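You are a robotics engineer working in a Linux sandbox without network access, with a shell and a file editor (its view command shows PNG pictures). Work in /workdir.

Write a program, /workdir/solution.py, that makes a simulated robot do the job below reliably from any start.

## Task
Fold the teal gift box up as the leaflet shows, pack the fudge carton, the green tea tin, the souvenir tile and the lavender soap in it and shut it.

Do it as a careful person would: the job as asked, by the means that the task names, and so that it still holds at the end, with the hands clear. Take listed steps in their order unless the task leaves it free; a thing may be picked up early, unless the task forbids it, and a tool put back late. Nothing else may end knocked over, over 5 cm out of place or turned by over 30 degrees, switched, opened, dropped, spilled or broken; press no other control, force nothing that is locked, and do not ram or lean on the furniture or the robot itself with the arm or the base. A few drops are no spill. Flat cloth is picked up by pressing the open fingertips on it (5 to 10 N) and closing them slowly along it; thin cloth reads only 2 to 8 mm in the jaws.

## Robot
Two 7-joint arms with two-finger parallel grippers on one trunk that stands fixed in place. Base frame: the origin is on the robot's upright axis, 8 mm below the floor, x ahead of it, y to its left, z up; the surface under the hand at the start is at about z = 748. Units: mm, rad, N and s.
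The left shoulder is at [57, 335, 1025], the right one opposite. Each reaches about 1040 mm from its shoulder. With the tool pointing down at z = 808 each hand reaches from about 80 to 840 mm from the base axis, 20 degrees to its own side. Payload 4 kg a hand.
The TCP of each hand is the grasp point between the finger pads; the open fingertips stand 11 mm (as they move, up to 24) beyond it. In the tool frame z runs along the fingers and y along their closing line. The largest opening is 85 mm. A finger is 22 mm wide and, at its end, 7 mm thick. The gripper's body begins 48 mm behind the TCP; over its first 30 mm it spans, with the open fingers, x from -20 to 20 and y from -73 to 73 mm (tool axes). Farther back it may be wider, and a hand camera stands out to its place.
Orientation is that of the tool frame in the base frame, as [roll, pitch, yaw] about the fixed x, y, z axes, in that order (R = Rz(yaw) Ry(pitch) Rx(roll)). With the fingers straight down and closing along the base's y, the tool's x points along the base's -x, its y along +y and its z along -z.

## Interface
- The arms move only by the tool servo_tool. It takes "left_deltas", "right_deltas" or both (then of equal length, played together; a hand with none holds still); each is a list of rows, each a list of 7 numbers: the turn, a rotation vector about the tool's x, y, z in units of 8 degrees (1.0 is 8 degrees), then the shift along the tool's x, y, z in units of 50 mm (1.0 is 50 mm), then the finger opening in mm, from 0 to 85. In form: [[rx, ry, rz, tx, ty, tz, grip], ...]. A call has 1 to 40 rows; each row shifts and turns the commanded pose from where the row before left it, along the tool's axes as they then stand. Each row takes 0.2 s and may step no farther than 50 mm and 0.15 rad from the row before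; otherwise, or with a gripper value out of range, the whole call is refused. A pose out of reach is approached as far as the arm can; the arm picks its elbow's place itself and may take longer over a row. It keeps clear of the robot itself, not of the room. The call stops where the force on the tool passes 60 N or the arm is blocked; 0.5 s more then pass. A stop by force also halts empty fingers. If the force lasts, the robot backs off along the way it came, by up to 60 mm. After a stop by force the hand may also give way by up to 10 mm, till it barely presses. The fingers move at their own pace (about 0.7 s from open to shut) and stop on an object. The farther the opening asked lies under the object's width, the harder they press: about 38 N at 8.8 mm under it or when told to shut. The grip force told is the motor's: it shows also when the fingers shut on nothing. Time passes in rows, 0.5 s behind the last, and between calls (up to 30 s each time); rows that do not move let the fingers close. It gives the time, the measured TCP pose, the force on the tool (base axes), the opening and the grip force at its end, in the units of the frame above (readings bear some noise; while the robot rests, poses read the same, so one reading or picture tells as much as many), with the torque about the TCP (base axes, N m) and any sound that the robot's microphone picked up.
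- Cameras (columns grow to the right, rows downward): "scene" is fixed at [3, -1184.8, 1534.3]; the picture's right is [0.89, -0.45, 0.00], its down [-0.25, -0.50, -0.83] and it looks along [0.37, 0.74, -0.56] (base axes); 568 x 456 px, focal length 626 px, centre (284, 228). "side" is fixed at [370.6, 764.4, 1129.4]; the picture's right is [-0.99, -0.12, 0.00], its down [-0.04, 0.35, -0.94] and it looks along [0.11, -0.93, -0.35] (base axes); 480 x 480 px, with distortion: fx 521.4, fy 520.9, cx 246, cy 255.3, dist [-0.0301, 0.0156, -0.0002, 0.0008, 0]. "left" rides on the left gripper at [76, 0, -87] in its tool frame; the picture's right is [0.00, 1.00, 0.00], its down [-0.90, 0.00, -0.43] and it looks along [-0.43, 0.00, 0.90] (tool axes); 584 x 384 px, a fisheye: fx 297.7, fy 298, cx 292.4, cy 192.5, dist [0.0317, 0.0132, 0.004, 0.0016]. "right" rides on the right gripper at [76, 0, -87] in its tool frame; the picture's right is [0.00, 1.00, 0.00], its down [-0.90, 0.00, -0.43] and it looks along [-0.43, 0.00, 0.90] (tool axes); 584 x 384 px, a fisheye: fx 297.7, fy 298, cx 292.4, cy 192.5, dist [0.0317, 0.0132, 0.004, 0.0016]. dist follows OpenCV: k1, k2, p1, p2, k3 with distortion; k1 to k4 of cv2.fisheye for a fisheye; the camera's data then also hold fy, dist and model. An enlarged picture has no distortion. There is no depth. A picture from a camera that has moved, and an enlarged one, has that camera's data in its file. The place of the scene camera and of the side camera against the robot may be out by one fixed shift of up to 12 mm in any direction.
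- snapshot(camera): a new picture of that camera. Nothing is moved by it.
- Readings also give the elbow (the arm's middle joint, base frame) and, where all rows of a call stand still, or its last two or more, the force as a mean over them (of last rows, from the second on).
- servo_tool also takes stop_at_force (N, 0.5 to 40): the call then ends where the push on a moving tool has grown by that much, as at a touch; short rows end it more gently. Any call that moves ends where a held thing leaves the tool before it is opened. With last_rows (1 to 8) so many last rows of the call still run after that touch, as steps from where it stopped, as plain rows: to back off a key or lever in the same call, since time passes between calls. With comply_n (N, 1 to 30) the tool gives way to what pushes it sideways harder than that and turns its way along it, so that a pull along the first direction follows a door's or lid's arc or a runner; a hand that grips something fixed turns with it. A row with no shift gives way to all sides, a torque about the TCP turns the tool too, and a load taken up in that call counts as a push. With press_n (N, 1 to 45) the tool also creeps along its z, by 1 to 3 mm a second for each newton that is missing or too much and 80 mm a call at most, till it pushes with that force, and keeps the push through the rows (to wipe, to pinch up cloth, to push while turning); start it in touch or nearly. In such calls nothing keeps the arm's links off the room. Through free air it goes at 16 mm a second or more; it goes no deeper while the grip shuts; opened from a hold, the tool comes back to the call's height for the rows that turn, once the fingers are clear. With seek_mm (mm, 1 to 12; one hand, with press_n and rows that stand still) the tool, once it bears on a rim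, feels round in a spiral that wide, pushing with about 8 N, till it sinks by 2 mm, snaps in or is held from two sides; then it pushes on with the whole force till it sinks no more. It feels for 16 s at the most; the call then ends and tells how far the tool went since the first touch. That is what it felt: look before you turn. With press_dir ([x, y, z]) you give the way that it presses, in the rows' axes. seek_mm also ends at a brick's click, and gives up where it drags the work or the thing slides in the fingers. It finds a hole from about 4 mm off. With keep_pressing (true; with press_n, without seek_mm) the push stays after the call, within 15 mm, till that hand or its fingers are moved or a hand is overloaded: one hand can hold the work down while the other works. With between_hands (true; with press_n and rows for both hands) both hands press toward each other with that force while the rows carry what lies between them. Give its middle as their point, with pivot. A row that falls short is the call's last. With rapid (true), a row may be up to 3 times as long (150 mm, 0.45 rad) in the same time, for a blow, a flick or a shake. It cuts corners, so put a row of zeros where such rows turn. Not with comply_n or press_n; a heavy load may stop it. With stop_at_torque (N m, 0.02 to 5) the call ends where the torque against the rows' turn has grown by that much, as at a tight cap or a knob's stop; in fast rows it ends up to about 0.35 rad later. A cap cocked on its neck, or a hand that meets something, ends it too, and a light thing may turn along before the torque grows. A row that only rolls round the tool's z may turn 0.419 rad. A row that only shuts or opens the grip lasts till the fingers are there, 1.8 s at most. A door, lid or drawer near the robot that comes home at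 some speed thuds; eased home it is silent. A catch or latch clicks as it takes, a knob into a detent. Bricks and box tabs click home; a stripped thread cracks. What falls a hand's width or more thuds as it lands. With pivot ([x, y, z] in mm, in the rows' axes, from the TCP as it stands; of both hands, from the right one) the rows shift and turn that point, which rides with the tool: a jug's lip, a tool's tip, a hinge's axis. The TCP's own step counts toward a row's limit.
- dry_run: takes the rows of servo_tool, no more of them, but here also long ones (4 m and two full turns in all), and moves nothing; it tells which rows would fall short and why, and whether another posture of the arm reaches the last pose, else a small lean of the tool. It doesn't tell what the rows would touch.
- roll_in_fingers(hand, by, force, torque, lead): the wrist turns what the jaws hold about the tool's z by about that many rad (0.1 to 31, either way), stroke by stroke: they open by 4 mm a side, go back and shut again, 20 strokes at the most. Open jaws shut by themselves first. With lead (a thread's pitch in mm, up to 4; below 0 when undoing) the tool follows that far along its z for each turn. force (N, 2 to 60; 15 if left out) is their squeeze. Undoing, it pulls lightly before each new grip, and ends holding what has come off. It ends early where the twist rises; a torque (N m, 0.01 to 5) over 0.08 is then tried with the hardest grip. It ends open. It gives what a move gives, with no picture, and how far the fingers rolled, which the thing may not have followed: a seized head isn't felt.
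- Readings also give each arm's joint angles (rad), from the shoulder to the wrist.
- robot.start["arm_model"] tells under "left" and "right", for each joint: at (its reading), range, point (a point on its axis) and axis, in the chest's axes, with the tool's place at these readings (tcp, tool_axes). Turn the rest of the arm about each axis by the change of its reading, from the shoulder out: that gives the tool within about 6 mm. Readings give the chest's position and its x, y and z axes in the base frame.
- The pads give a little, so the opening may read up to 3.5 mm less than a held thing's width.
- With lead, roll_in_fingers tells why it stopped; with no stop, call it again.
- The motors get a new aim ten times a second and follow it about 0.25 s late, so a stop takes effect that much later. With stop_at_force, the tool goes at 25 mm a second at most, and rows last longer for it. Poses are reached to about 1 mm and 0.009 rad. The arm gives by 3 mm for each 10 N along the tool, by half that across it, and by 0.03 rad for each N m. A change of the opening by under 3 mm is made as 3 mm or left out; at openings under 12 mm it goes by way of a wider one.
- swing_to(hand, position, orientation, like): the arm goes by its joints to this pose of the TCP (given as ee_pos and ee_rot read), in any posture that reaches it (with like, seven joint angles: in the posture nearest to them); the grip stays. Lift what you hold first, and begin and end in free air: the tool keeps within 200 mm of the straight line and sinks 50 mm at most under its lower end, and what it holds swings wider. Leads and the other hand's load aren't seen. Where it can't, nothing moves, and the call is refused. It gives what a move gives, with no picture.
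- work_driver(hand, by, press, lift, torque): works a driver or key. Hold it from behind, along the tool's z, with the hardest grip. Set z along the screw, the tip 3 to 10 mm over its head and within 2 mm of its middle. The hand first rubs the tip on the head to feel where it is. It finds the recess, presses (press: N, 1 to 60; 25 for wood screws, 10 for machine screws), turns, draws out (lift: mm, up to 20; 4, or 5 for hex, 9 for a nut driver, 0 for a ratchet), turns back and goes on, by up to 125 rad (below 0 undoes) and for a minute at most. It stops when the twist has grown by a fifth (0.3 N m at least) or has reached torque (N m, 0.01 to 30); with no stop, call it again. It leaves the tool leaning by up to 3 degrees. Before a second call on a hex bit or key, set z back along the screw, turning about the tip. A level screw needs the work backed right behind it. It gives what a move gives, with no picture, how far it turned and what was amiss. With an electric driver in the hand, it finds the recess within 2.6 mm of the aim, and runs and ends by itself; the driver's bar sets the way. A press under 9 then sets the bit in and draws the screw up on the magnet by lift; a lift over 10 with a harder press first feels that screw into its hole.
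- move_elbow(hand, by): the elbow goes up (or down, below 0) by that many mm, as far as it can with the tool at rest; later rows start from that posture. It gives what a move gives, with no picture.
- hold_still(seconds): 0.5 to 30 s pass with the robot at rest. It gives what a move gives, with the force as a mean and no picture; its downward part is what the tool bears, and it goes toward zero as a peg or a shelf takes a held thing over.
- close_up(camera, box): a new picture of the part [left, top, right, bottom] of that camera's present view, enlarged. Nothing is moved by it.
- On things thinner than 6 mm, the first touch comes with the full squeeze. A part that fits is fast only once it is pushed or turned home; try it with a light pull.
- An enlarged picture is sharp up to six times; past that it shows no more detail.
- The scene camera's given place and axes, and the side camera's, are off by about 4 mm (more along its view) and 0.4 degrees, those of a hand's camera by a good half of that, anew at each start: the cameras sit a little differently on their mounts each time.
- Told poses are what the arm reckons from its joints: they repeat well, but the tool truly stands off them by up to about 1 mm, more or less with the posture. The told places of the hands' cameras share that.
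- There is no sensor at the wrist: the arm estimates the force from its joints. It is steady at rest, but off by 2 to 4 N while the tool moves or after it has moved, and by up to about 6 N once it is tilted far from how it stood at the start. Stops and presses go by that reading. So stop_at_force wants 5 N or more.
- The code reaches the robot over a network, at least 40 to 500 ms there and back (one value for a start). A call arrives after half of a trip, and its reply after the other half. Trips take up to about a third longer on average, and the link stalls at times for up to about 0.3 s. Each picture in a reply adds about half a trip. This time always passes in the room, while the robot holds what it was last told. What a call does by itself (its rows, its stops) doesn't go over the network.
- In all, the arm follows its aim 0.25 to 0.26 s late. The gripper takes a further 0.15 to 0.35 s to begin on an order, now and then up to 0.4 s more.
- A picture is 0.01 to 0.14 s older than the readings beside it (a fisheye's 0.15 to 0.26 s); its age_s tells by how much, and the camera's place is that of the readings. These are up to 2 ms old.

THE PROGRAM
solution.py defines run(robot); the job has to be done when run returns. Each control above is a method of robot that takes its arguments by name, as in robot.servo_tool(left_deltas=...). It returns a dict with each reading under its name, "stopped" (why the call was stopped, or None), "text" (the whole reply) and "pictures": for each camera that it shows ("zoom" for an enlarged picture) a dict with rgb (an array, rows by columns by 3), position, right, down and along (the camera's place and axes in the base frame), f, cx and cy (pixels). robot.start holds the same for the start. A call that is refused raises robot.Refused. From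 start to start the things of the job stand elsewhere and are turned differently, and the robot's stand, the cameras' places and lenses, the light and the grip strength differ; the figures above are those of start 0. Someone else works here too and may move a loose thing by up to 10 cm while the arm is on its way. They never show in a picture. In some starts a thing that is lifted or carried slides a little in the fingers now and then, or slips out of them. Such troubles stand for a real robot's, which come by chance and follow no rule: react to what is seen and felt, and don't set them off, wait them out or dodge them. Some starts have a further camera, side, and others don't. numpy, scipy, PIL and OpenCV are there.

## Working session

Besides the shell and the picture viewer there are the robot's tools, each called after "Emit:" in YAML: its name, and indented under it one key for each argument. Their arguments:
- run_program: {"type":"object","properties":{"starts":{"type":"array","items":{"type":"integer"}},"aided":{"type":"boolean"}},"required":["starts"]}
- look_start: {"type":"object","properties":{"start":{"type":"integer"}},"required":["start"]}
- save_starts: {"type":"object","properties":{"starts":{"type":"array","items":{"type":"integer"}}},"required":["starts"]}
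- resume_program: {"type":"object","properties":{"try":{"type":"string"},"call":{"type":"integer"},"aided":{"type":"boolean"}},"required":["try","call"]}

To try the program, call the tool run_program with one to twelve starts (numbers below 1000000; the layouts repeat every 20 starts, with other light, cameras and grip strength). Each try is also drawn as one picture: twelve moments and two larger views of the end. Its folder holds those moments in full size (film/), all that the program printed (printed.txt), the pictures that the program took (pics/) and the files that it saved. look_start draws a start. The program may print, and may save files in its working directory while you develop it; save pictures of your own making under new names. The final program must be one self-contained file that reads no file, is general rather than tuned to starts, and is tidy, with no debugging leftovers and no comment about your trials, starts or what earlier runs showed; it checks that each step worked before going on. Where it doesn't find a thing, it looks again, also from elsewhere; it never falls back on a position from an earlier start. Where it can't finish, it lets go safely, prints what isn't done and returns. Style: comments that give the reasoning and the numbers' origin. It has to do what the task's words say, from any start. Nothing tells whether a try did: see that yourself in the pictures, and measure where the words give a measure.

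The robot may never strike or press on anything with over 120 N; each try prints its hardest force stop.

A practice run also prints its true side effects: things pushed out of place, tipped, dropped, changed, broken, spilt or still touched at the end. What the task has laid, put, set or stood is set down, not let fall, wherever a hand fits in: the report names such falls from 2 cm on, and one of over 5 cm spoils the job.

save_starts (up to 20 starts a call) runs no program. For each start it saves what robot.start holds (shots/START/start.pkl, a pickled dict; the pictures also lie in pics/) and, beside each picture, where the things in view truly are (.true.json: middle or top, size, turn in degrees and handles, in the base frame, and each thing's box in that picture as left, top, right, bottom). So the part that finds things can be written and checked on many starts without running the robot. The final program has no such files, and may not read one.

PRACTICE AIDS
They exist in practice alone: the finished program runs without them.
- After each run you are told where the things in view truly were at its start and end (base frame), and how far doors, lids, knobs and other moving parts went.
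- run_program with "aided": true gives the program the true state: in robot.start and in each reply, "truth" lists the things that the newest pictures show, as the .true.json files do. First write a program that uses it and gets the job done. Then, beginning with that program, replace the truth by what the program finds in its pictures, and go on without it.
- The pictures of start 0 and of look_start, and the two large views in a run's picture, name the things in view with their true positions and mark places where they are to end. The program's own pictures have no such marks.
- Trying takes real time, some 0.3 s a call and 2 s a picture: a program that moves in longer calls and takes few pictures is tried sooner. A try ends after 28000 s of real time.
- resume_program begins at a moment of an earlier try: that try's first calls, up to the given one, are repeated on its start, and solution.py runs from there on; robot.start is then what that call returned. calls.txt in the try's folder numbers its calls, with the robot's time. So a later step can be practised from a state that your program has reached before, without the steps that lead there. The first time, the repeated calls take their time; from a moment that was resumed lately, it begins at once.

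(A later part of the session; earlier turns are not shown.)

```bash
cd /workdir && wc -l src/*.py && ls runs | tail -30
```

```text
  186 src/a_model.py
  329 src/b_vision.py
  160 src/c_arms.py
  107 src/d_table.py
  464 src/e_job.py
  248 src/f_pack.py
 1494 total
029_start10
029_start11
029_start12
029_start14
029_start4
029_start5
030_start100
030_start101
030_start102
030_start103
030_start106
030_start108
030_start109
030_start113
030_start115
030_start116
030_start118
030_start119
031_start115
031_start121
031_start122
031_start124
031_start125
031_start127
031_start129
031_start130
031_start131
031_start132
031_start134
031_start137
```

```bash
cd /workdir && cat src/e_job.py
```

```text
# ---------------------------------------------------------------------------------------------------- the job

CAMERA = np.array([76.0, 0, -98])    # a hand's camera, from the middle of its open fingertips
ELBOW_UP = [-0.1, 0.35, -0.4, 1.5, 0.15, 1.3, 2.1]    # from this posture the wrist can turn through all that is asked
LOW, HIGH = 32, 72    # gifts may slip, so they are carried just above each other, and only at the end above the walls
SQUEEZE = 4    # so far under a gift's width, the grip is firm and still light enough for the carton
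FRONT_VIEW = (0, -190, -90, 270, 0)


class Job:
    def __init__(self, robot):
        self.arms = Arms(robot)
        self.gifts = list_gifts()
        self.box = self.table = self.work_place = None
        self.laden = None    # the hand that holds a gift
        self.front, self.back = HANDS    # the hand at the box's front wall and the hand at its lid

    def steps(self):
        return [
            ("finding the blank and the gifts", self.survey),
            ("laying the blank ready", self.lay_ready),
            ("folding up the sides", self.fold_sides),
            ("folding in the front ears", self.fold_front_ears),
            ("folding up the front wall", self.fold_front_wall),
            ("rolling the inner wall in", self.lock_inner_wall),
            ("folding in the back ears", self.fold_back_ears),
            ("folding up the back wall and the lid's wings and flap", self.fold_lid),
            ("packing the gifts", self.pack),
            ("shutting the lid", self.shut),
        ]

    def at(self, point, axes, opening=0.0, offset=np.zeros(3), grip=None):
        """The pose that has the fingertips' middle, or the tool point offset from it, at a point of the box frame."""
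        turned = self.box.axes @ axes * (1, -1 if self.box.mirrored else 1, 1)
        pose = tips_at(self.box.to_world(point - axes @ offset), turned, opening)
        return pose if grip is None else pose._replace(grip=grip)

    def viewpoint(self, x, y, camera, height=270, tilt=15):
        """The pose with the camera over a point of the box frame; tilted, it sees some way past that point."""
        return self.at((x, y, height), attitude(camera, camera + 180, tilt), 85, CAMERA)

    def look(self, hand, view, panels=None):
        """Finds the box anew, from higher up if need be, with these panels, each given with its possible angles."""
        pose = self.viewpoint(*view)
        for rise in (0, 50, 100):
            self.arms.travel({hand: [pose._replace(position=pose.position + UP * rise)]}, rest=2)
            picture = self.arms.picture(hand)
            box = self.box
            for name, angles in (panels or {}).items():
                box = likeliest(box, [picture], [{name: angle} for angle in angles])
            spreads = {**PLACE, **dict.fromkeys(panels or (), 5)}
            fits = [fit_box(each, [picture], spreads) for each in (box, follow_box(box, [picture]))]
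            # That the box has been moved is believed only where it clearly fits better so.
            box, matched = fits[fits[1][1] > 1.2 * fits[0][1] + 5]
            if matched >= 25:
                self.box = box
                return picture
        raise Failed("the box is not to be seen")

    # ------------------------------------------------------------------------------------------ getting ready

    def survey(self):
        """Looks over the table from both hands, turned two ways, and from two more if something is missing."""
        arms, table = self.arms, 745.0
        earlier = [Picture(arms.robot.start["pictures"][hand], arms.mounts[hand]) for hand in HANDS]
        pictures = []
        for count, (x, y, camera) in enumerate([(470, 270, -140), (500, 240, 0), (560, 420, -60), (600, 200, 45)]):
            poses = {hand: tips_at((x, y * side, table + 290), attitude(camera * side), 85)
                     for hand, side in SIDE.items()}
            if count == 0:
                for hand in sorted(HANDS, key=lambda each: abs(arms.pose(each).position[1])):
                    with contextlib.suppress(arms.robot.Refused):
                        arms.swing(hand, poses[hand], ELBOW_UP)
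            arms.travel({hand: [pose] for hand, pose in poses.items()}, rest=2)
            pictures += [arms.picture(hand) for hand in HANDS]
            blank = find_blank(pictures, table) if count else None
            if blank is None:
                continue
            self.box, _ = fit_box(blank, pictures, {**PLACE, "z": 15}, mounts=[arms.mounts[hand] for hand in HANDS])
            if all([gift.place is not None or self.spot(gift, earlier + pictures) for gift in self.gifts]):
                self.table = Table(earlier + pictures, self.box, self.gifts)
                self.work_place = self.table.work_place(self.box, self.gifts)
                self.front, self.back = HANDS[::-1] if self.box.mirrored else HANDS
                return
        missing = [gift.name for gift in self.gifts if gift.place is None] if self.box else ["blank"]
        raise Failed("not found: the " + ", the ".join(missing))

    def spot(self, gift, pictures):
        """Searches all that these pictures show well for a gift."""
        results = []
        for picture in reversed(pictures):
            ahead = picture.position + picture.axes[:, 2] * 150
            results.append(gift.search(picture, (*ahead[:2], self.box.state["z"]), 380))
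            if results[-1][0] > 0.8:
                break
        score, place, turn = max(results, key=lambda result: result[0])
        if score > SEEN:
            gift.place, gift.turn = place, turn
        return score > SEEN

    @repeated("the blank does not slide")
    def lay_ready(self):
        """Sets aside gifts that are in the way and slides the blank to the work place."""
        for gift in self.gifts:
            if in_the_way(gift.corners(), self.box, self.work_place):
                self.set_aside(gift)
        self.measure_blank()
        self.slide()
        self.measure_blank(calibrate=True)
        return self.box.distance(self.work_place) < 18

    def measure_blank(self, calibrate=False):
        """Seen from two opposite sides, the blank also tells how the cameras sit on the hands."""
        arms = self.arms
        views = [((20, -110, 0), (20, 240, 0))] * calibrate + [((-20, -70, 180), (-20, 200, 180))]
        pictures = []
        for front, back in views:
            arms.travel({self.front: [self.viewpoint(*front)], self.back: [self.viewpoint(*back)]}, rest=2)
            pictures += [arms.picture(hand) for hand in HANDS]
        blank = find_blank(pictures[-2:], self.box.state["z"]) or follow_box(self.box, pictures)
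        self.box, matched = fit_box(blank, pictures, PLACE, mounts=[arms.mounts[hand] for hand in HANDS] * calibrate)
        if matched < 60:
            raise Failed("the blank is not to be seen")

    def slide(self):
        """Takes the blank between two fingers, set in inside corners across from each other, and slides it."""
        arms, hands, start, end = self.arms, (self.front, self.back), self.box, self.work_place

        def corners(sx, gap, z):
            return np.array([(sx * (100 + gap), -150 - gap, z), (-sx * (93 + gap), 311.5 + gap, z)])

        def trouble(sx):
            wrists = np.array([box.to_world(corners(sx, 0, WRIST)) for box in (start, end)])
            reaches = np.linalg.norm(wrists - [SHOULDER[hand] for hand in hands], axis=-1)
            overhang = self.table.lack(self.table.inset, start.to_world(corners(sx, 5, 0)), 10)
            return np.abs(reaches - np.mean(REACH)).max() + 20 * overhang

        def fingers(gap, z):
            points = corners(min((-1, 1), key=trouble), gap, z)
            return {hand: [self.at(point, attitude(180))] for hand, point in zip(hands, points)}

        arms.travel(fingers(5, 60), rest=0)
        arms.travel(fingers(5, 14))
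        # Aimed 7 mm too deep, the fingertips surely land on the table, and so measure its height.
        arms.move(fingers(5, -7), step=4, rest=2)
        heights = [arms.tips(hand)[2] for hand in hands if arms.give(hand)[2] > 1.5]
        if not heights:
            raise Failed("the table is not at the height that the cameras gave")
        level = -0.7 if len(heights) == 2 else 1    # a finger beside the table must not catch on its edge
        paths = {hand: [] for hand in hands}
        for share, gap in [(0, 5), (0, 3), (0, 1), *((share, -2) for share in np.linspace(0, 1, 6)), (1, -2), (1, 5)]:
            self.box = part_way(start, end, share).varied({"z": np.mean(heights)})
            for hand, poses in fingers(gap, level).items():
                paths[hand] += poses
        arms.move(paths, step=10, rest=1)
        arms.move(fingers(5, 40), step=15)

    # ------------------------------------------------------------------------------------------ the tray

    @repeated("the base cannot be held down")
    def hold_base(self, x, y, lean, depth, view):
        """The back hand presses the base down with some 30 N, leaning away from the front hand, which looks on."""
        axes, expected = attitude(-90, 90, lean), self.box
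        self.arms.travel({self.front: [self.viewpoint(*view)]}, rest=0)
        self.arms.travel({self.back: [self.at((x, y, z), axes, 40) for z in (40, 18)]}, rest=0)
        self.arms.move({self.back: [self.at((x, y, -depth), axes, 40)]}, step=4)
        self.look(self.front, view)
        if self.box.distance(expected) < 25 and self.arms.give(self.back)[2] > 8:
            return True
        self.release_base()
        if not any(self.box.state[name] for name in PANELS):
            self.lay_ready()
        return False

    def release_base(self):
        self.arms.move({self.back: [self.arms.raised(self.back, self.box.state["z"] + 55, 50)]}, step=10)

    def fold_sides(self):
        for sx in (-1, 1):
            name, outward = f"{END[sx]} side", 90 - 90 * sx
            self.hold_base(-25 * sx, 35, 36, 8, (50 * sx, -120, outward))
            for push in (19, 22, 25, 28, 28):
                angles = [0]
                if self.box.state[name] > 60 or self.pry_side(sx, push):
                    self.overfold_side(sx)
                    angles = [88, *range(0, 71, 10)]
                self.look(self.front, (25 * sx, -120, outward), {name: angles})
                if self.box.state[name] > 80:
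                    break
            else:
                raise Failed(f"the {name} does not stay up")
            # Folded over so far, a side bends its ears outward a little against the flat walls.
            self.box.state.update({name: 88, f"{END[sx]} front ear": -15, f"{END[sx]} back ear": -15})
            self.release_base()

    def side_finger(self, sx, out, z):
        """The side of the shut fingertips, out mm outside a side's crease."""
        return self.at((sx * (HALF_X + out), 0, z), attitude(90 - 90 * sx), offset=FINGER_SIDE)

    def braced(self, held, sx, by):
        return held._replace(position=held.position + self.box.axes[:, 0] * sx * by)

    def pry_side(self, sx, push):
        """No finger fits under the flat card: it pushes on the cut edge with 20 N or more and lifts it by friction.

        The holding hand leans against that push, which is more than the table's friction bears.
        """
        arms, held = self.arms, self.arms.aim[self.back]
        finger = functools.partial(self.side_finger, sx)

        def edge(z):
            return finger(np.sqrt(WALL ** 2 - z ** 2) - push, z)

        arms.travel({self.front: [finger(63, 70), finger(63, 10)]}, rest=0)
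        arms.move({self.front: [finger(61, -1.5), finger(WALL, -2), edge(-3)],
                   self.back: [held, held, self.braced(held, sx, 0.7 * push)]}, step=4)
        arms.move({self.front: [edge(z) for z in (3, 8, 13, 19)]}, step=2)
        caught = arms.give(self.front) @ self.box.axes[:, 0] * sx > 4
        if caught:
            arms.move({self.front: [edge(27), edge(35)]}, step=4)
        arms.move({self.front: [finger(46, 38), finger(64, 30)], self.back: [held]}, step=10)
        return caught

    def overfold_side(self, sx):
        arms, held = self.arms, self.arms.aim[self.back]
        finger = functools.partial(self.side_finger, sx)

        def face(angle):
            return finger(42 * cos(angle) - sin(angle), CARD / 2 + 42 * sin(angle) + cos(angle))

        rise = [finger(*point) for point in ((64, 5), (47, 5), (42, 16), (35, 24), (22, 32), (0, 35))]
        arms.move({self.front: rise + [face(110), face(130)], self.back: [held, self.braced(held, sx, 3)]}, step=7)
        arms.move({self.front: [face(145), face(159)]}, step=4)
        arms.wait(8)
        arms.move({self.front: [face(140), face(115), finger(10, 42), finger(20, 80)], self.back: [held]}, step=14)

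    @repeated("an ear does not stay folded")
    def fold_ear(self, hand, sx, sy):
        """Sweeps the shut fingers round an ear's upright crease, from outside the side to inside the box."""
        name = f"{END[sx]} {'back' if sy > 0 else 'front'} ear"
        axes = attitude(180, 90, 15 if sy > 0 else 0)    # at the back it leans away from the holding hand

        def finger(angle, z=26):
            along = np.array([-sx * sin(angle), sy * cos(angle), 0])
            across = np.array([sx * cos(angle), sy * sin(angle), 0])
            thickness = np.abs(across) @ (11, 12, 0) + CARD / 2
            return self.at((sx * HALF_X, sy * 83.3, z) + 42 * along + thickness * across, axes)

        self.arms.travel({hand: [finger(-40, 90), finger(-40)]}, rest=0)
        self.arms.move({hand: [finger(angle) for angle in np.linspace(-40, 150, 14)]}, step=16)
        self.arms.wait(6)
        self.arms.move({hand: [finger(130), finger(105), finger(80), finger(70), finger(70, 80)]}, step=20)
        if sy < 0:
            self.straighten_side(sx)
        picture = self.look(hand, (0, 125 * sy, 180), {name: (85, -15)})
        self.box.state[name] = ear_angle(self.box, picture, name)
        return self.box.state[name] > 70

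    def straighten_side(self, sx):
        """Folding an ear leans its side out by a few degrees, enough to jam the inner wall: push it back."""
        def finger(x, z):
            return self.at((sx * x, -60, z), attitude(180))

        self.arms.move({self.front: [finger(130, 80), finger(125, 35), finger(112, 35)]})
        self.arms.move({self.front: [finger(100, 35)]}, step=4)
        self.arms.move({self.front: [finger(120, 35), finger(120, 90)]}, step=20)

    def fold_front_ears(self):
        self.hold_base(0, 55, 42, 3, (0, -125, 180))
        for sx in (1, -1):
            self.fold_ear(self.front, sx, -1)

    def fold_front_wall(self):
        """Lifts the inner wall's edge as a side's, bends it over, then takes it and draws the front wall up by it."""
        arms, hand = self.arms, self.front

        def finger(out, z):
            return self.at((0, -HALF_Y - out, z), attitude(-90), offset=FINGER_SIDE)

        def pinch(wall, opening, along=42):
            inner = 55 + 0.6 * wall
            out, z = WALL * cos(wall) + along * cos(inner), WALL * sin(wall) + along * sin(inner)
            return self.at((0, -HALF_Y - out, CARD / 2 + z), attitude(180, -90, 90 - inner), opening)

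        for push in (6, 10, 14):    # beyond the flat edge, which lies 115 mm out
            self.look(hand, FRONT_VIEW)
            arms.travel({hand: [finger(125, 60), finger(125, 10)]}, rest=0)
            lift = ((121, -1.5), (115, -2), (115 - push, -3), (114 - push, 12))
            arms.move({hand: [finger(*point) for point in lift]}, step=3)
            arc = ((111 - push, 24), (103 - push / 2, 38), (93, 50), (83, 56), (72, 59), (62, 59), (54, 58))
            arms.move({hand: [finger(*point) for point in arc]}, step=5, rest=10)
            arms.move({hand: [finger(70, 72), finger(90, 80)]}, step=15)
            arms.travel({hand: [pinch(0, 50, 85), pinch(0, 50)]}, step=25, rest=0)
            arms.set_grip(hand, 0)
            if arms.holds_card(hand):
                break
        else:
            raise Failed("the inner wall does not come up")
        arms.move({hand: [pinch(wall, 0) for wall in range(10, 91, 10)]}, step=12, rest=20)
        arms.move({hand: [pinch(wall, 0) for wall in (80, 70, 60, 50)]}, step=15)
        arms.set_grip(hand, 50)
        arms.move({hand: [pinch(50, 60, 80)]})
        self.box.state["wall top"] = 34
        self.look(hand, (0, -140, 180, 320), {"front wall": range(0, 91, 10), "wall top": range(20, 91, 10)})
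        if self.box.state["front wall"] < 20:
            raise Failed("the front wall does not stay up")

    def wall_grip(self, opening, z=18, tilt=0.0, inward=0.0):
        """The fingers astride the finished front wall, which is 9.6 mm thick, with the box tilted about its foot."""
        y = 4.7 + inward
        point = (0, -88 + y * cos(tilt) - z * sin(tilt), y * sin(tilt) + z * cos(tilt))
        return self.at(point, attitude(180, -90, tilt), max(opening, 9.6), grip=opening)

    @repeated("the tabs do not go into their slots")
    def lock_inner_wall(self):
        """One finger stands the front wall up while the other rolls the inner wall over the ears and down."""
        arms, hand = self.arms, self.front

        def astride(out, z, lean, opening, grip=None):
            outer_tip = np.array([0, -HALF_Y - out, z])
            return self.at(outer_tip + opening / 2 * np.array([0, cos(lean), sin(lean)]), attitude(180, -90, lean),
                           opening, grip=grip)

        arms.travel({hand: [astride(120, 90, 30, 60), astride(115, 28, 50, 60)]}, rest=0)
        arms.move({hand: [astride(40, 31, 50, 60)]}, step=10)
        arms.move({hand: [astride(3, 31, 50, 60), astride(3, 35, 25, 50), astride(2, 33, 0, 40)]}, step=6, turn=4)
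        for z, opening in ((27, 35), (22, 30), (18, 24)):
            arms.move({hand: [astride(1.5, z, 0, opening)]}, step=2)
        # The tabs now drag on the base. Squeezed at its very foot, the inner wall rides up and they slide on.
        arms.move({hand: [astride(2.5, 19, 0, 32)]})
        arms.move({hand: [astride(2.5, 9, 0, 32)]}, step=3)
        arms.move({hand: [astride(1.5, 9, 0, 22, grip=0)]}, rest=5)
        # Rocking the hand shifts the inner pad against the outer one, which works the tabs down into their slots.
        clicks = 0
        for _ in range(7):
            arms.move({hand: [astride(1.5, 10, 8, 14, grip=0), astride(1.5, 10, -6, 9.6, grip=0)]}, turn=3, rest=1)
            clicks += arms.reading["text"].count("click")
            if clicks >= 2:
                break
        arms.move({hand: [self.wall_grip(0, 10)]}, turn=3)
        arms.set_grip(hand, 25)
        arms.move({hand: [self.wall_grip(25, 75)]})
        self.box.state.update({"front wall": 90, "wall top": 86, "inner wall": 94})
        self.look(hand, (0, -110, 180), {"front wall": range(40, 91, 10)})
        if self.box.state["front wall"] < 78:
            return False
        # 20 N on the wall's top seats the tabs.
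        arms.travel({hand: [self.wall_grip(0, 70, inward=1)]})
        arms.move({hand: [self.wall_grip(0, 49, inward=2), self.wall_grip(0, 68)]}, step=5)
        return True

    @repeated("the front wall cannot be gripped")
    def hold_front_wall(self):
        self.look(self.front, (0, -130, 180, 300))
        self.arms.travel({self.front: [self.wall_grip(45, z) for z in (90, 75, 18)]}, step=25)
        if 7 < self.arms.set_grip(self.front, 0) < 14:
            return True
        self.release_front_wall()
        return False

    def release_front_wall(self):
        self.arms.set_grip(self.front, 35)
        self.arms.move({self.front: [self.wall_grip(35, 90)]})

    def fold_back_ears(self):
        view = (0, 125, 180)
        self.hold_front_wall()
        self.release_base()
        self.arms.travel({self.back: [self.at((0, 110, 110), attitude(-90, 90, 42), 50)]}, rest=0)
        # The pushes have made the box creep; the hand at its front wall takes it back.
        self.box.state.update({key: self.work_place.state[key] for key in PLACE})
        self.arms.move({self.front: [self.wall_grip(0, 17)], self.back: [self.viewpoint(*view)]})
        self.look(self.back, view)
        for sx in (1, -1):
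            self.fold_ear(self.back, sx, 1)

    # ------------------------------------------------------------------------------------------ the lid

    def lid_grip(self, slope, opening, beyond=-16, flap=0.0):
        """The fingers along the flap, their tips beyond mm past its crease, with back wall and lid at one slope."""
        length = WALL + LID
        point = (0, HALF_Y + length * cos(slope) + beyond * cos(slope + flap),
                 CARD / 2 + length * sin(slope) + beyond * sin(slope + flap))
        return self.at(point, attitude(180, 90, 90 - slope - flap), opening)

    def fold_lid(self):
        self.raise_lid()
        self.release_front_wall()
        for sx in (-1, 1):
            self.fold_wing(sx)
        self.hold_front_wall()
        self.fold_flap()
        self.stand_lid()
        self.release_front_wall()

    @repeated("the lid cannot be lifted")
    def raise_lid(self):
        """Tipping the box forward lifts the lid's end off the table, so that the other hand can take it."""
        arms, hand = self.arms, self.back
        arms.travel({hand: [self.at((0, 300, 150), attitude(180, 90, 40), 70), self.lid_grip(18, 70, 70)]}, rest=0)
        arms.move({self.front: [self.wall_grip(0, tilt=14)]}, turn=3.5)
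        arms.move({hand: [self.lid_grip(18, 70, -8)]}, step=20)
        arms.move({self.front: [self.wall_grip(0, 15)]}, turn=3.5)
        arms.move({hand: [self.lid_grip(18, 0)]}, rest=4)
        if arms.holds_card(hand):
            arms.move({hand: [self.lid_grip(slope, 0) for slope in range(26, 91, 8)]}, step=35, turn=8.5)
            self.box.state.update({"back wall": 85, "lid": 8})
        return arms.holds_card(hand)

    @repeated("a wing does not stay folded")
    def fold_wing(self, sx):
        """The fingers hook behind the wing's edge, draw it forward and then push it over against the lid."""
        arms, hand, name = self.arms, self.front, f"{END[sx]} wing"

        def finger(out, ahead, hook=25, lean=36.5 - 3.5 * sx, z=165):
            towards = -90 + sx * hook
            axes = attitude(towards - 90, towards, lean)
            return self.at((sx * (87 + out), HALF_Y - ahead, z), axes, offset=-sx * FINGER_SIDE)

        def face(angle):
            return finger(34 * cos(angle), 34 * sin(angle), 0, np.interp(angle, (90, 150), (42, 55)), 155)

        arms.travel({hand: [finger(40, 130, 10, 30, 150), finger(66, 40), finger(62, -14)]}, rest=0)
        arms.move({hand: [finger(36, -14), finger(34, 0), finger(30, 15), finger(18, 27, 15, 40), face(90), face(120),
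                          face(145), face(165)]}, step=6)
        arms.wait(7)
        arms.move({hand: [face(145), face(120), face(90), finger(20, 45, 0, 40, 155), finger(20, 130, 0, 30, 150)]},
                  step=15)
        arms.travel({hand: [self.viewpoint(0, -190, -90, 250, -35)]}, rest=2)
        self.box = likeliest(self.box, [arms.picture(hand)], [{name: angle} for angle in (96, 50, 25, 0)])
        return self.box.state[name] > 90

    def fold_flap(self):
        """The hand turns the flap over while it lowers the lid, since it cannot lean forward over the other hand."""
        arms, hand = self.arms, self.back
        arms.move({hand: [self.lid_grip(slope, 0) for slope in (82, 74, 66, 58, 54)]}, step=35, turn=8.5)
        arms.set_grip(hand, 24)
        arms.move({hand: [self.lid_grip(54, 24, 14)]}, step=15)
        arms.set_grip(hand, 0)
        if not arms.holds_card(hand):
            raise Failed("the flap is not between the fingers")
        arms.move({hand: [self.lid_grip(54 - 34 * share, 0, 14, 108 * share) for share in np.linspace(0.1, 1, 10)]})
        arms.wait(5)
        arms.move({hand: [self.lid_grip(20 + 32 * share, 0, 14, 108 - 48 * share) for share in np.linspace(0.2, 1, 5)]})
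        arms.set_grip(hand, 40)
        arms.move({hand: [self.lid_grip(52, 40, 75, 60)]})
        self.box.state["flap"] = 60

    @repeated("the lid does not stand open with its flap folded")
    def stand_lid(self):
        """Sets the back wall's crease, so that the lid stands open by itself."""
        def finger(slope, along=185):
            point = (0, HALF_Y + along * cos(slope) + 14 * sin(slope), CARD / 2 + along * sin(slope) - 14 * cos(slope))
            return self.at(point, attitude(180, 90, np.interp(slope, (20, 90), (75, 45))))

        arms, hand = self.arms, self.back
        arms.travel({hand: [self.at((0, 350, 190), attitude(180, 90, 30)), finger(20, 270), finger(20)]}, rest=0)
        arms.move({hand: [finger(slope) for slope in range(30, 101, 10)]})
        arms.wait(6)
        arms.move({hand: [finger(85), finger(70), finger(55), finger(35, 230), finger(30, 310)]})
        self.box.state["lid"] = 0
        self.look(hand, (0, 200, 180, 380), {"back wall": range(10, 71, 4), "flap": (60, 0)})
        return self.box.state["back wall"] > 30 and self.box.state["flap"] > 30
```

```bash
cd /workdir && cat src/f_pack.py
```

```text
    # ------------------------------------------------------------------------------------------ the gifts

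    def over(self, place, axes, height, opening, grip=None):
        """The pose for a gift with its underside height above place; the fingertips end 6 mm short of that side."""
        pose = tips_at(place + UP * (height + 6), axes, opening)
        return pose if grip is None else pose._replace(grip=grip)

    def choose_grip(self, gift, hand):
        """Of the ways to take a gift, the one that best clears what is round it and suits the wrist."""
        outward = (gift.place - SHOULDER[hand])[:2]
        # Too far from the shoulder or too near, the hand leans to keep the wrist within reach, also when lifted.
        distance = np.linalg.norm(outward)
        lean = np.degrees((distance - np.clip(distance, REACH[0], REACH[1] - 15)) / WRIST)
        options = []
        for camera in gift.turn + np.arange(0, 360, gift.grip_period):
            twist = wrap(camera - bearing(outward)) * SIDE[hand]
            if abs(twist) > 135:
                continue
            flat = attitude(camera)
            fingers = gift.place + grid((-11, 0, 11), np.array([-1, 1]) * (gift.width / 2 + 15), 0) @ flat.T
            body = gift.place + np.array([(90, 0, 0), (75, 45, 0), (75, -45, 0), (0, 65, 0), (0, -65, 0)]) @ flat.T
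            x, y, _ = self.box.to_box(body).T
            cost = abs(twist + 35) / 15 + abs(lean * sin(twist)) * 2
            cost += self.table.lack(self.table.headroom, body, 30) / 2
            cost += sum(np.maximum(12 - other.gap(fingers), 0).sum() for other in self.gifts if other is not gift)
            if self.box.state["back wall"]:
                cost += np.maximum(20 - np.abs(self.box.wall_gap(fingers)), 0).sum()
                cost += np.maximum(20 - rounded_rectangle(x, y - 175, 90, 90, 0), 0).sum() / 2    # the open lid
            options.append((cost, camera))
        return attitude(min(options)[1], bearing(-outward), lean)

    def take(self, gift):
        """Grips a gift, looking again from close above in case it has been moved. Gives the hand and its axes."""
        arms = self.arms
        for _ in range(6):
            hand = nearer_hand(gift.place)
            self.make_room(hand)
            axes = self.choose_grip(gift, hand)
            heights = max(130, arms.tips(hand)[2] - gift.place[2] - 30), 130
            arms.travel({hand: [self.over(gift.place, axes, height, 85) for height in heights]}, rest=2)
            if gift.sight(arms.picture(hand), self.box.ground(gift.place), 130) is None:
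                self.search_again(gift)
                continue
            axes = self.choose_grip(gift, hand)
            low = 40 if self.box.wall_gap(gift.place) > 80 else 60    # the wide open fingers stay above the walls
            arms.travel({hand: [self.over(gift.place, axes, height, 85) for height in (90, low)]}, rest=2)
            off = gift.sight(arms.picture(hand), self.box.ground(gift.place), 30)
            if off is None or off > 15:
                continue
            axes = self.choose_grip(gift, hand)
            above, down = (self.over(gift.place, axes, height, gift.width, gift.width + 16) for height in (low - 8, 0))
            arms.travel({hand: [above]})
            arms.move({hand: [down]}, step=5, rest=1, stop_at_force=10)
            if arms.pose(hand).position[2] < down.position[2] + 4:
                arms.set_grip(hand, gift.width - SQUEEZE)
                if self.holds(hand, gift):
                    return hand, axes
            arms.set_grip(hand, above.grip)
            arms.move({hand: [above]})
        raise Failed(f"the {gift.name} cannot be picked up")

    def holds(self, hand, gift):
        """Empty fingers shut by the whole squeeze and then press on nothing."""
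        width, force = (self.arms.reading[f"{hand}_{name}"] for name in ("width", "finger_force"))
        return abs(width - gift.width) < 0.7 * SQUEEZE and force > 2

    def search_again(self, gift):
        """Looks for a gift from three places with the nearer hand, and then with the other."""
        first = nearer_hand(gift.place)
        last_seen = np.clip(gift.place[0] - 30, 380, 600), np.clip(abs(gift.place[1]), 200, 600), 0
        views = (last_seen, (470, 300, -120), (560, 430, -45))
        for hand, (x, y, camera) in itertools.product((first, OTHER[first]), views):
            self.make_room(hand)
            view = tips_at((x, y * SIDE[hand], self.box.state["z"] + 300), attitude(camera * SIDE[hand]), 85)
            self.arms.travel({hand: [self.arms.raised(hand, view.position[2] - 50), view]}, rest=2)
            if self.spot(gift, [self.arms.picture(hand)]):
                return
        raise Failed(f"the {gift.name} is not to be found")

    def make_room(self, hand):
        if abs(self.arms.pose(OTHER[hand]).position[1]) < 330:
            self.stand_by(OTHER[hand])

    def stand_by(self, hand):
        """Takes a hand up and out to its own side."""
        height = self.box.state["z"] + 300
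        aside = tips_at((430, 380 * SIDE[hand], height), attitude(0), 85)
        self.arms.travel({hand: [self.arms.raised(hand, height - 100), aside]}, rest=0)

    def carry(self, gift, hand, way):
        """Carries a gift along a way of (place, axes, height) and sets it down at its end. Tells if it got there.

        It is lowered by touch, as it may have sunk in the fingers, and these open only just enough.
        """
        arms, holding = self.arms, functools.partial(self.holds, hand, gift)
        place, axes, _ = way[-1]
        gift.turn += bearing(axes[:, 1]) - bearing(arms.aim[hand].axes[:, 1])
        # The end is given twice, so that the lagging arm is there before it goes down.
        way = [*way, way[-1], (place, axes, 28), (place, axes, -1)]
        poses = [self.over(*point, gift.width, gift.width - SQUEEZE) for point in way]
        self.laden = hand
        with contextlib.suppress(Dropped):
            arms.move({hand: poses[:1]}, step=16, holding=holding)
            arms.travel({hand: poses[1:-1]}, step=28, holding=holding)
            arms.move({hand: poses[-1:]}, step=4, holding=holding, stop_at_force=9)
        arrived = holding()
        gift.place, self.laden = self.box.ground(arms.tips(hand)), None
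        arms.set_grip(hand, gift.width + 7)
        arms.move({hand: [arms.raised(hand, self.box.state["z"] + 120)]}, step=25)
        return arrived

    @repeated("the {0.name} keeps slipping", tries=4)
    def set_aside(self, gift):
        hand, axes = self.take(gift)
        others = [each for each in self.gifts if each is not gift]
        spot = self.box.ground(self.table.spare_place(gift, hand, others, self.box, self.work_place))
        return self.carry(gift, hand, [(gift.place, axes, LOW), (spot, axes, LOW)])

    @repeated("not all the gifts are to be seen in the box")
    def pack(self):
        for gift in self.unpacked():
            self.stow(gift)
        return not self.unpacked()

    def unpacked(self):
        """The gifts that a look into the box does not show there."""
        self.stand_by(self.back)
        picture = self.look(self.front, (0, -60, 180, 330))
        middle = self.box.to_world((0, 0, CARD))
        return [gift for gift in self.gifts if gift.sight(picture, middle, 70) is None]

    @repeated("the {0.name} keeps slipping", tries=4)
    def stow(self, gift):
        """Carries a gift into the box. Only an upright hand fits in, so a gift out of its reach is fetched first."""
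        if self.choose_grip(gift, nearer_hand(gift.place))[2, 2] > -cos(2):
            self.set_aside(gift)
        hand, axes = self.take(gift)
        berthed = attitude(self.box.state["heading"] + (180 if hand == self.back else 0))
        way = [(gift.place, axes, LOW)] + [(self.box.to_world(point), berthed, LOW) for point in self.route(gift, hand)]
        way += [(*way[-1][:2], HIGH), (self.box.to_world((*gift.berth, CARD)), berthed, HIGH)]
        arrived = self.carry(gift, hand, way)
        clear = self.box.state["z"] + (300 if hand == self.back else 160)    # of the open lid, or of the walls
        self.arms.travel({hand: [self.arms.raised(hand, clear)]}, rest=0)
        return arrived

    def route(self, gift, hand):
        """Points of the box frame that lead a gift up to a wall: round the open lid, with table under it."""
        def trouble(sx):
            points = self.box.to_world(grid([170 * sx], (95, 200, 330), 0))
            too_far = np.linalg.norm((points[0, 0] - SHOULDER[hand])[:2]) > REACH[1] - 10
            return 1000 * too_far + self.table.lack(self.table.room, points, 40)

        x, y, _ = self.box.to_box(gift.place)
        if y < 95:
            beside = (np.clip(x, -100, 100), -160, 0) if y < -160 else (np.clip(x, -160, 160), y, 0)
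            return [beside] * int(self.box.wall_gap(gift.place) > 70)
        sx = min((np.sign(x), -np.sign(x)), key=trouble)
        behind = [(x, 400, 0)] * int(y < 400) + [(170 * sx, 400, 0)]
        return behind * int(y > 330 or sx * x < 110) + [(170 * sx, 95, 0)]

    # ------------------------------------------------------------------------------------------ shutting

    def shut(self):
        self.tuck_flap()
        self.press_lid()
        self.stand_by(self.front)

    def front_fingers(self, y, z, lean):
        """The sides of both half open fingertips, side by side along the front wall."""
        return self.at((0, y, z), attitude(-90, -90, lean), 60, FINGER_SIDE)

    def back_fingers(self, y, lean, z=30):
        """The open hand behind the box, its lower fingertip at (y, z) on the back wall and the upper on the lid."""
        return self.at((0, y - 42.5 * cos(lean), z + 42.5 * sin(lean)), attitude(180, 90, lean), 85)

    def lid_is_down(self, least):
        """Whether the lid is folded that far, with neither flap nor wing sticking out."""
        self.box.state.update({"back wall": 89, "flap": 88})
        picture = self.look(self.front, FRONT_VIEW, {"lid": range(90, 39, -5)})
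        astray = [{"flap": 20}, {"flap": 45}, {"far wing": 30}, {"near wing": 30}]
        seen = likeliest(self.box, [picture], [{}, *astray])
        # A panel that sticks out covers a few thousand pixels.
        return self.box.state["lid"] > least and agreement(seen, [picture]) < agreement(self.box, [picture]) + 700

    @repeated("the flap does not go into the box")
    def tuck_flap(self):
        """The back hand folds back wall and lid over between its fingers while the front hand turns the flap in."""
        arms, front, back = self.arms, self.front_fingers, self.back_fingers

        def on_flap(lid, droop):
            crease = np.array([HALF_Y - LID * cos(lid), WALL + CARD / 2 + LID * sin(lid)])
            return front(*(crease - 33 * np.array([cos(droop), sin(droop)])), 25)

        self.look(self.front, FRONT_VIEW)
        # The front hand first stands against the front wall, or the push from behind would slide the box.
        arms.travel({self.front: [front(-105, 100, 10), front(-100, 48, 35), front(-89, 45, 35)],
                     self.back: [back(390, 30, 250), back(360, 60, 80)]}, rest=0)
        arms.travel({self.back: [back(300, 60)]}, rest=0)
        arms.move({self.back: [back(130, 60)]}, step=15)
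        arms.move({self.back: [back(100, 57), back(88, 55), back(88, 42)]}, step=5, turn=3.5)
        # With the lid 25 degrees from shut, the flap's edge just clears the front wall; at 14 it is behind it.
        arms.travel({self.front: [front(-125, 50, 35), front(-125, 125, 25), on_flap(25, 0)]}, rest=0)
        arms.move({self.front: [on_flap(25, droop) for droop in (30, 50, 70, 90)]}, step=6)
        arms.move({self.front: [on_flap(13.7, 90)], self.back: [back(88, 31)]}, step=5)
        arms.move({self.back: [back(88, 24)]}, turn=2.3)
        arms.move({self.front: [front(-100, 66, 25), front(-100, 110, 20)]})
        if self.lid_is_down(78):
            return True
        arms.move({self.back: [back(88, 50), back(130, 60), back(300, 60, 80)]}, step=15)
        self.box.state.update({"back wall": 50, "lid": 40, "flap": 60})
        return False

    @repeated("the lid does not stay shut")
    def press_lid(self):
        """Holds the lid flush till its crease has set; the flap and wings then keep it shut."""
        arms, front, back = self.arms, self.front_fingers, self.back_fingers
        arms.travel({self.front: [front(-55, 110, 10)]})
        arms.move({self.front: [front(-55, 59, 10)]}, step=6)
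        arms.move({self.back: [back(130, 24, 80), back(200, 24, 150)]})
        self.stand_by(self.back)
        arms.wait(4)
        arms.move({self.front: [front(-55, 90, 10)]}, step=15)
        return self.lid_is_down(83)

    def let_go(self):
        """Lowers a gift that is still held till it stands, opens both hands and lifts them clear."""
        arms = self.arms
        for hand in HANDS:
            with contextlib.suppress(Failed, arms.robot.Refused):
                if hand == self.laden:
                    lowered = arms.aim[hand]._replace(position=arms.pose(hand).position - UP * (HIGH + 5))
                    arms.move({hand: [lowered]}, step=5, stop_at_force=9)
                arms.set_grip(hand, min(arms.pose(hand).grip + 12, 85))
                arms.move({hand: [arms.raised(hand, arms.pose(hand).position[2] + 80)]}, step=15)


def run(robot):
    job = Job(robot)
    steps = job.steps()
    for index, (_, step) in enumerate(steps):
        try:
            step()
        except (Failed, robot.Refused) as reason:
            print(f"Stopped, because {reason}. Not done: " + "; ".join(name for name, _ in steps[index:]) + ".")
            job.let_go()
            return
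    print("The box is folded, packed and shut.")
```

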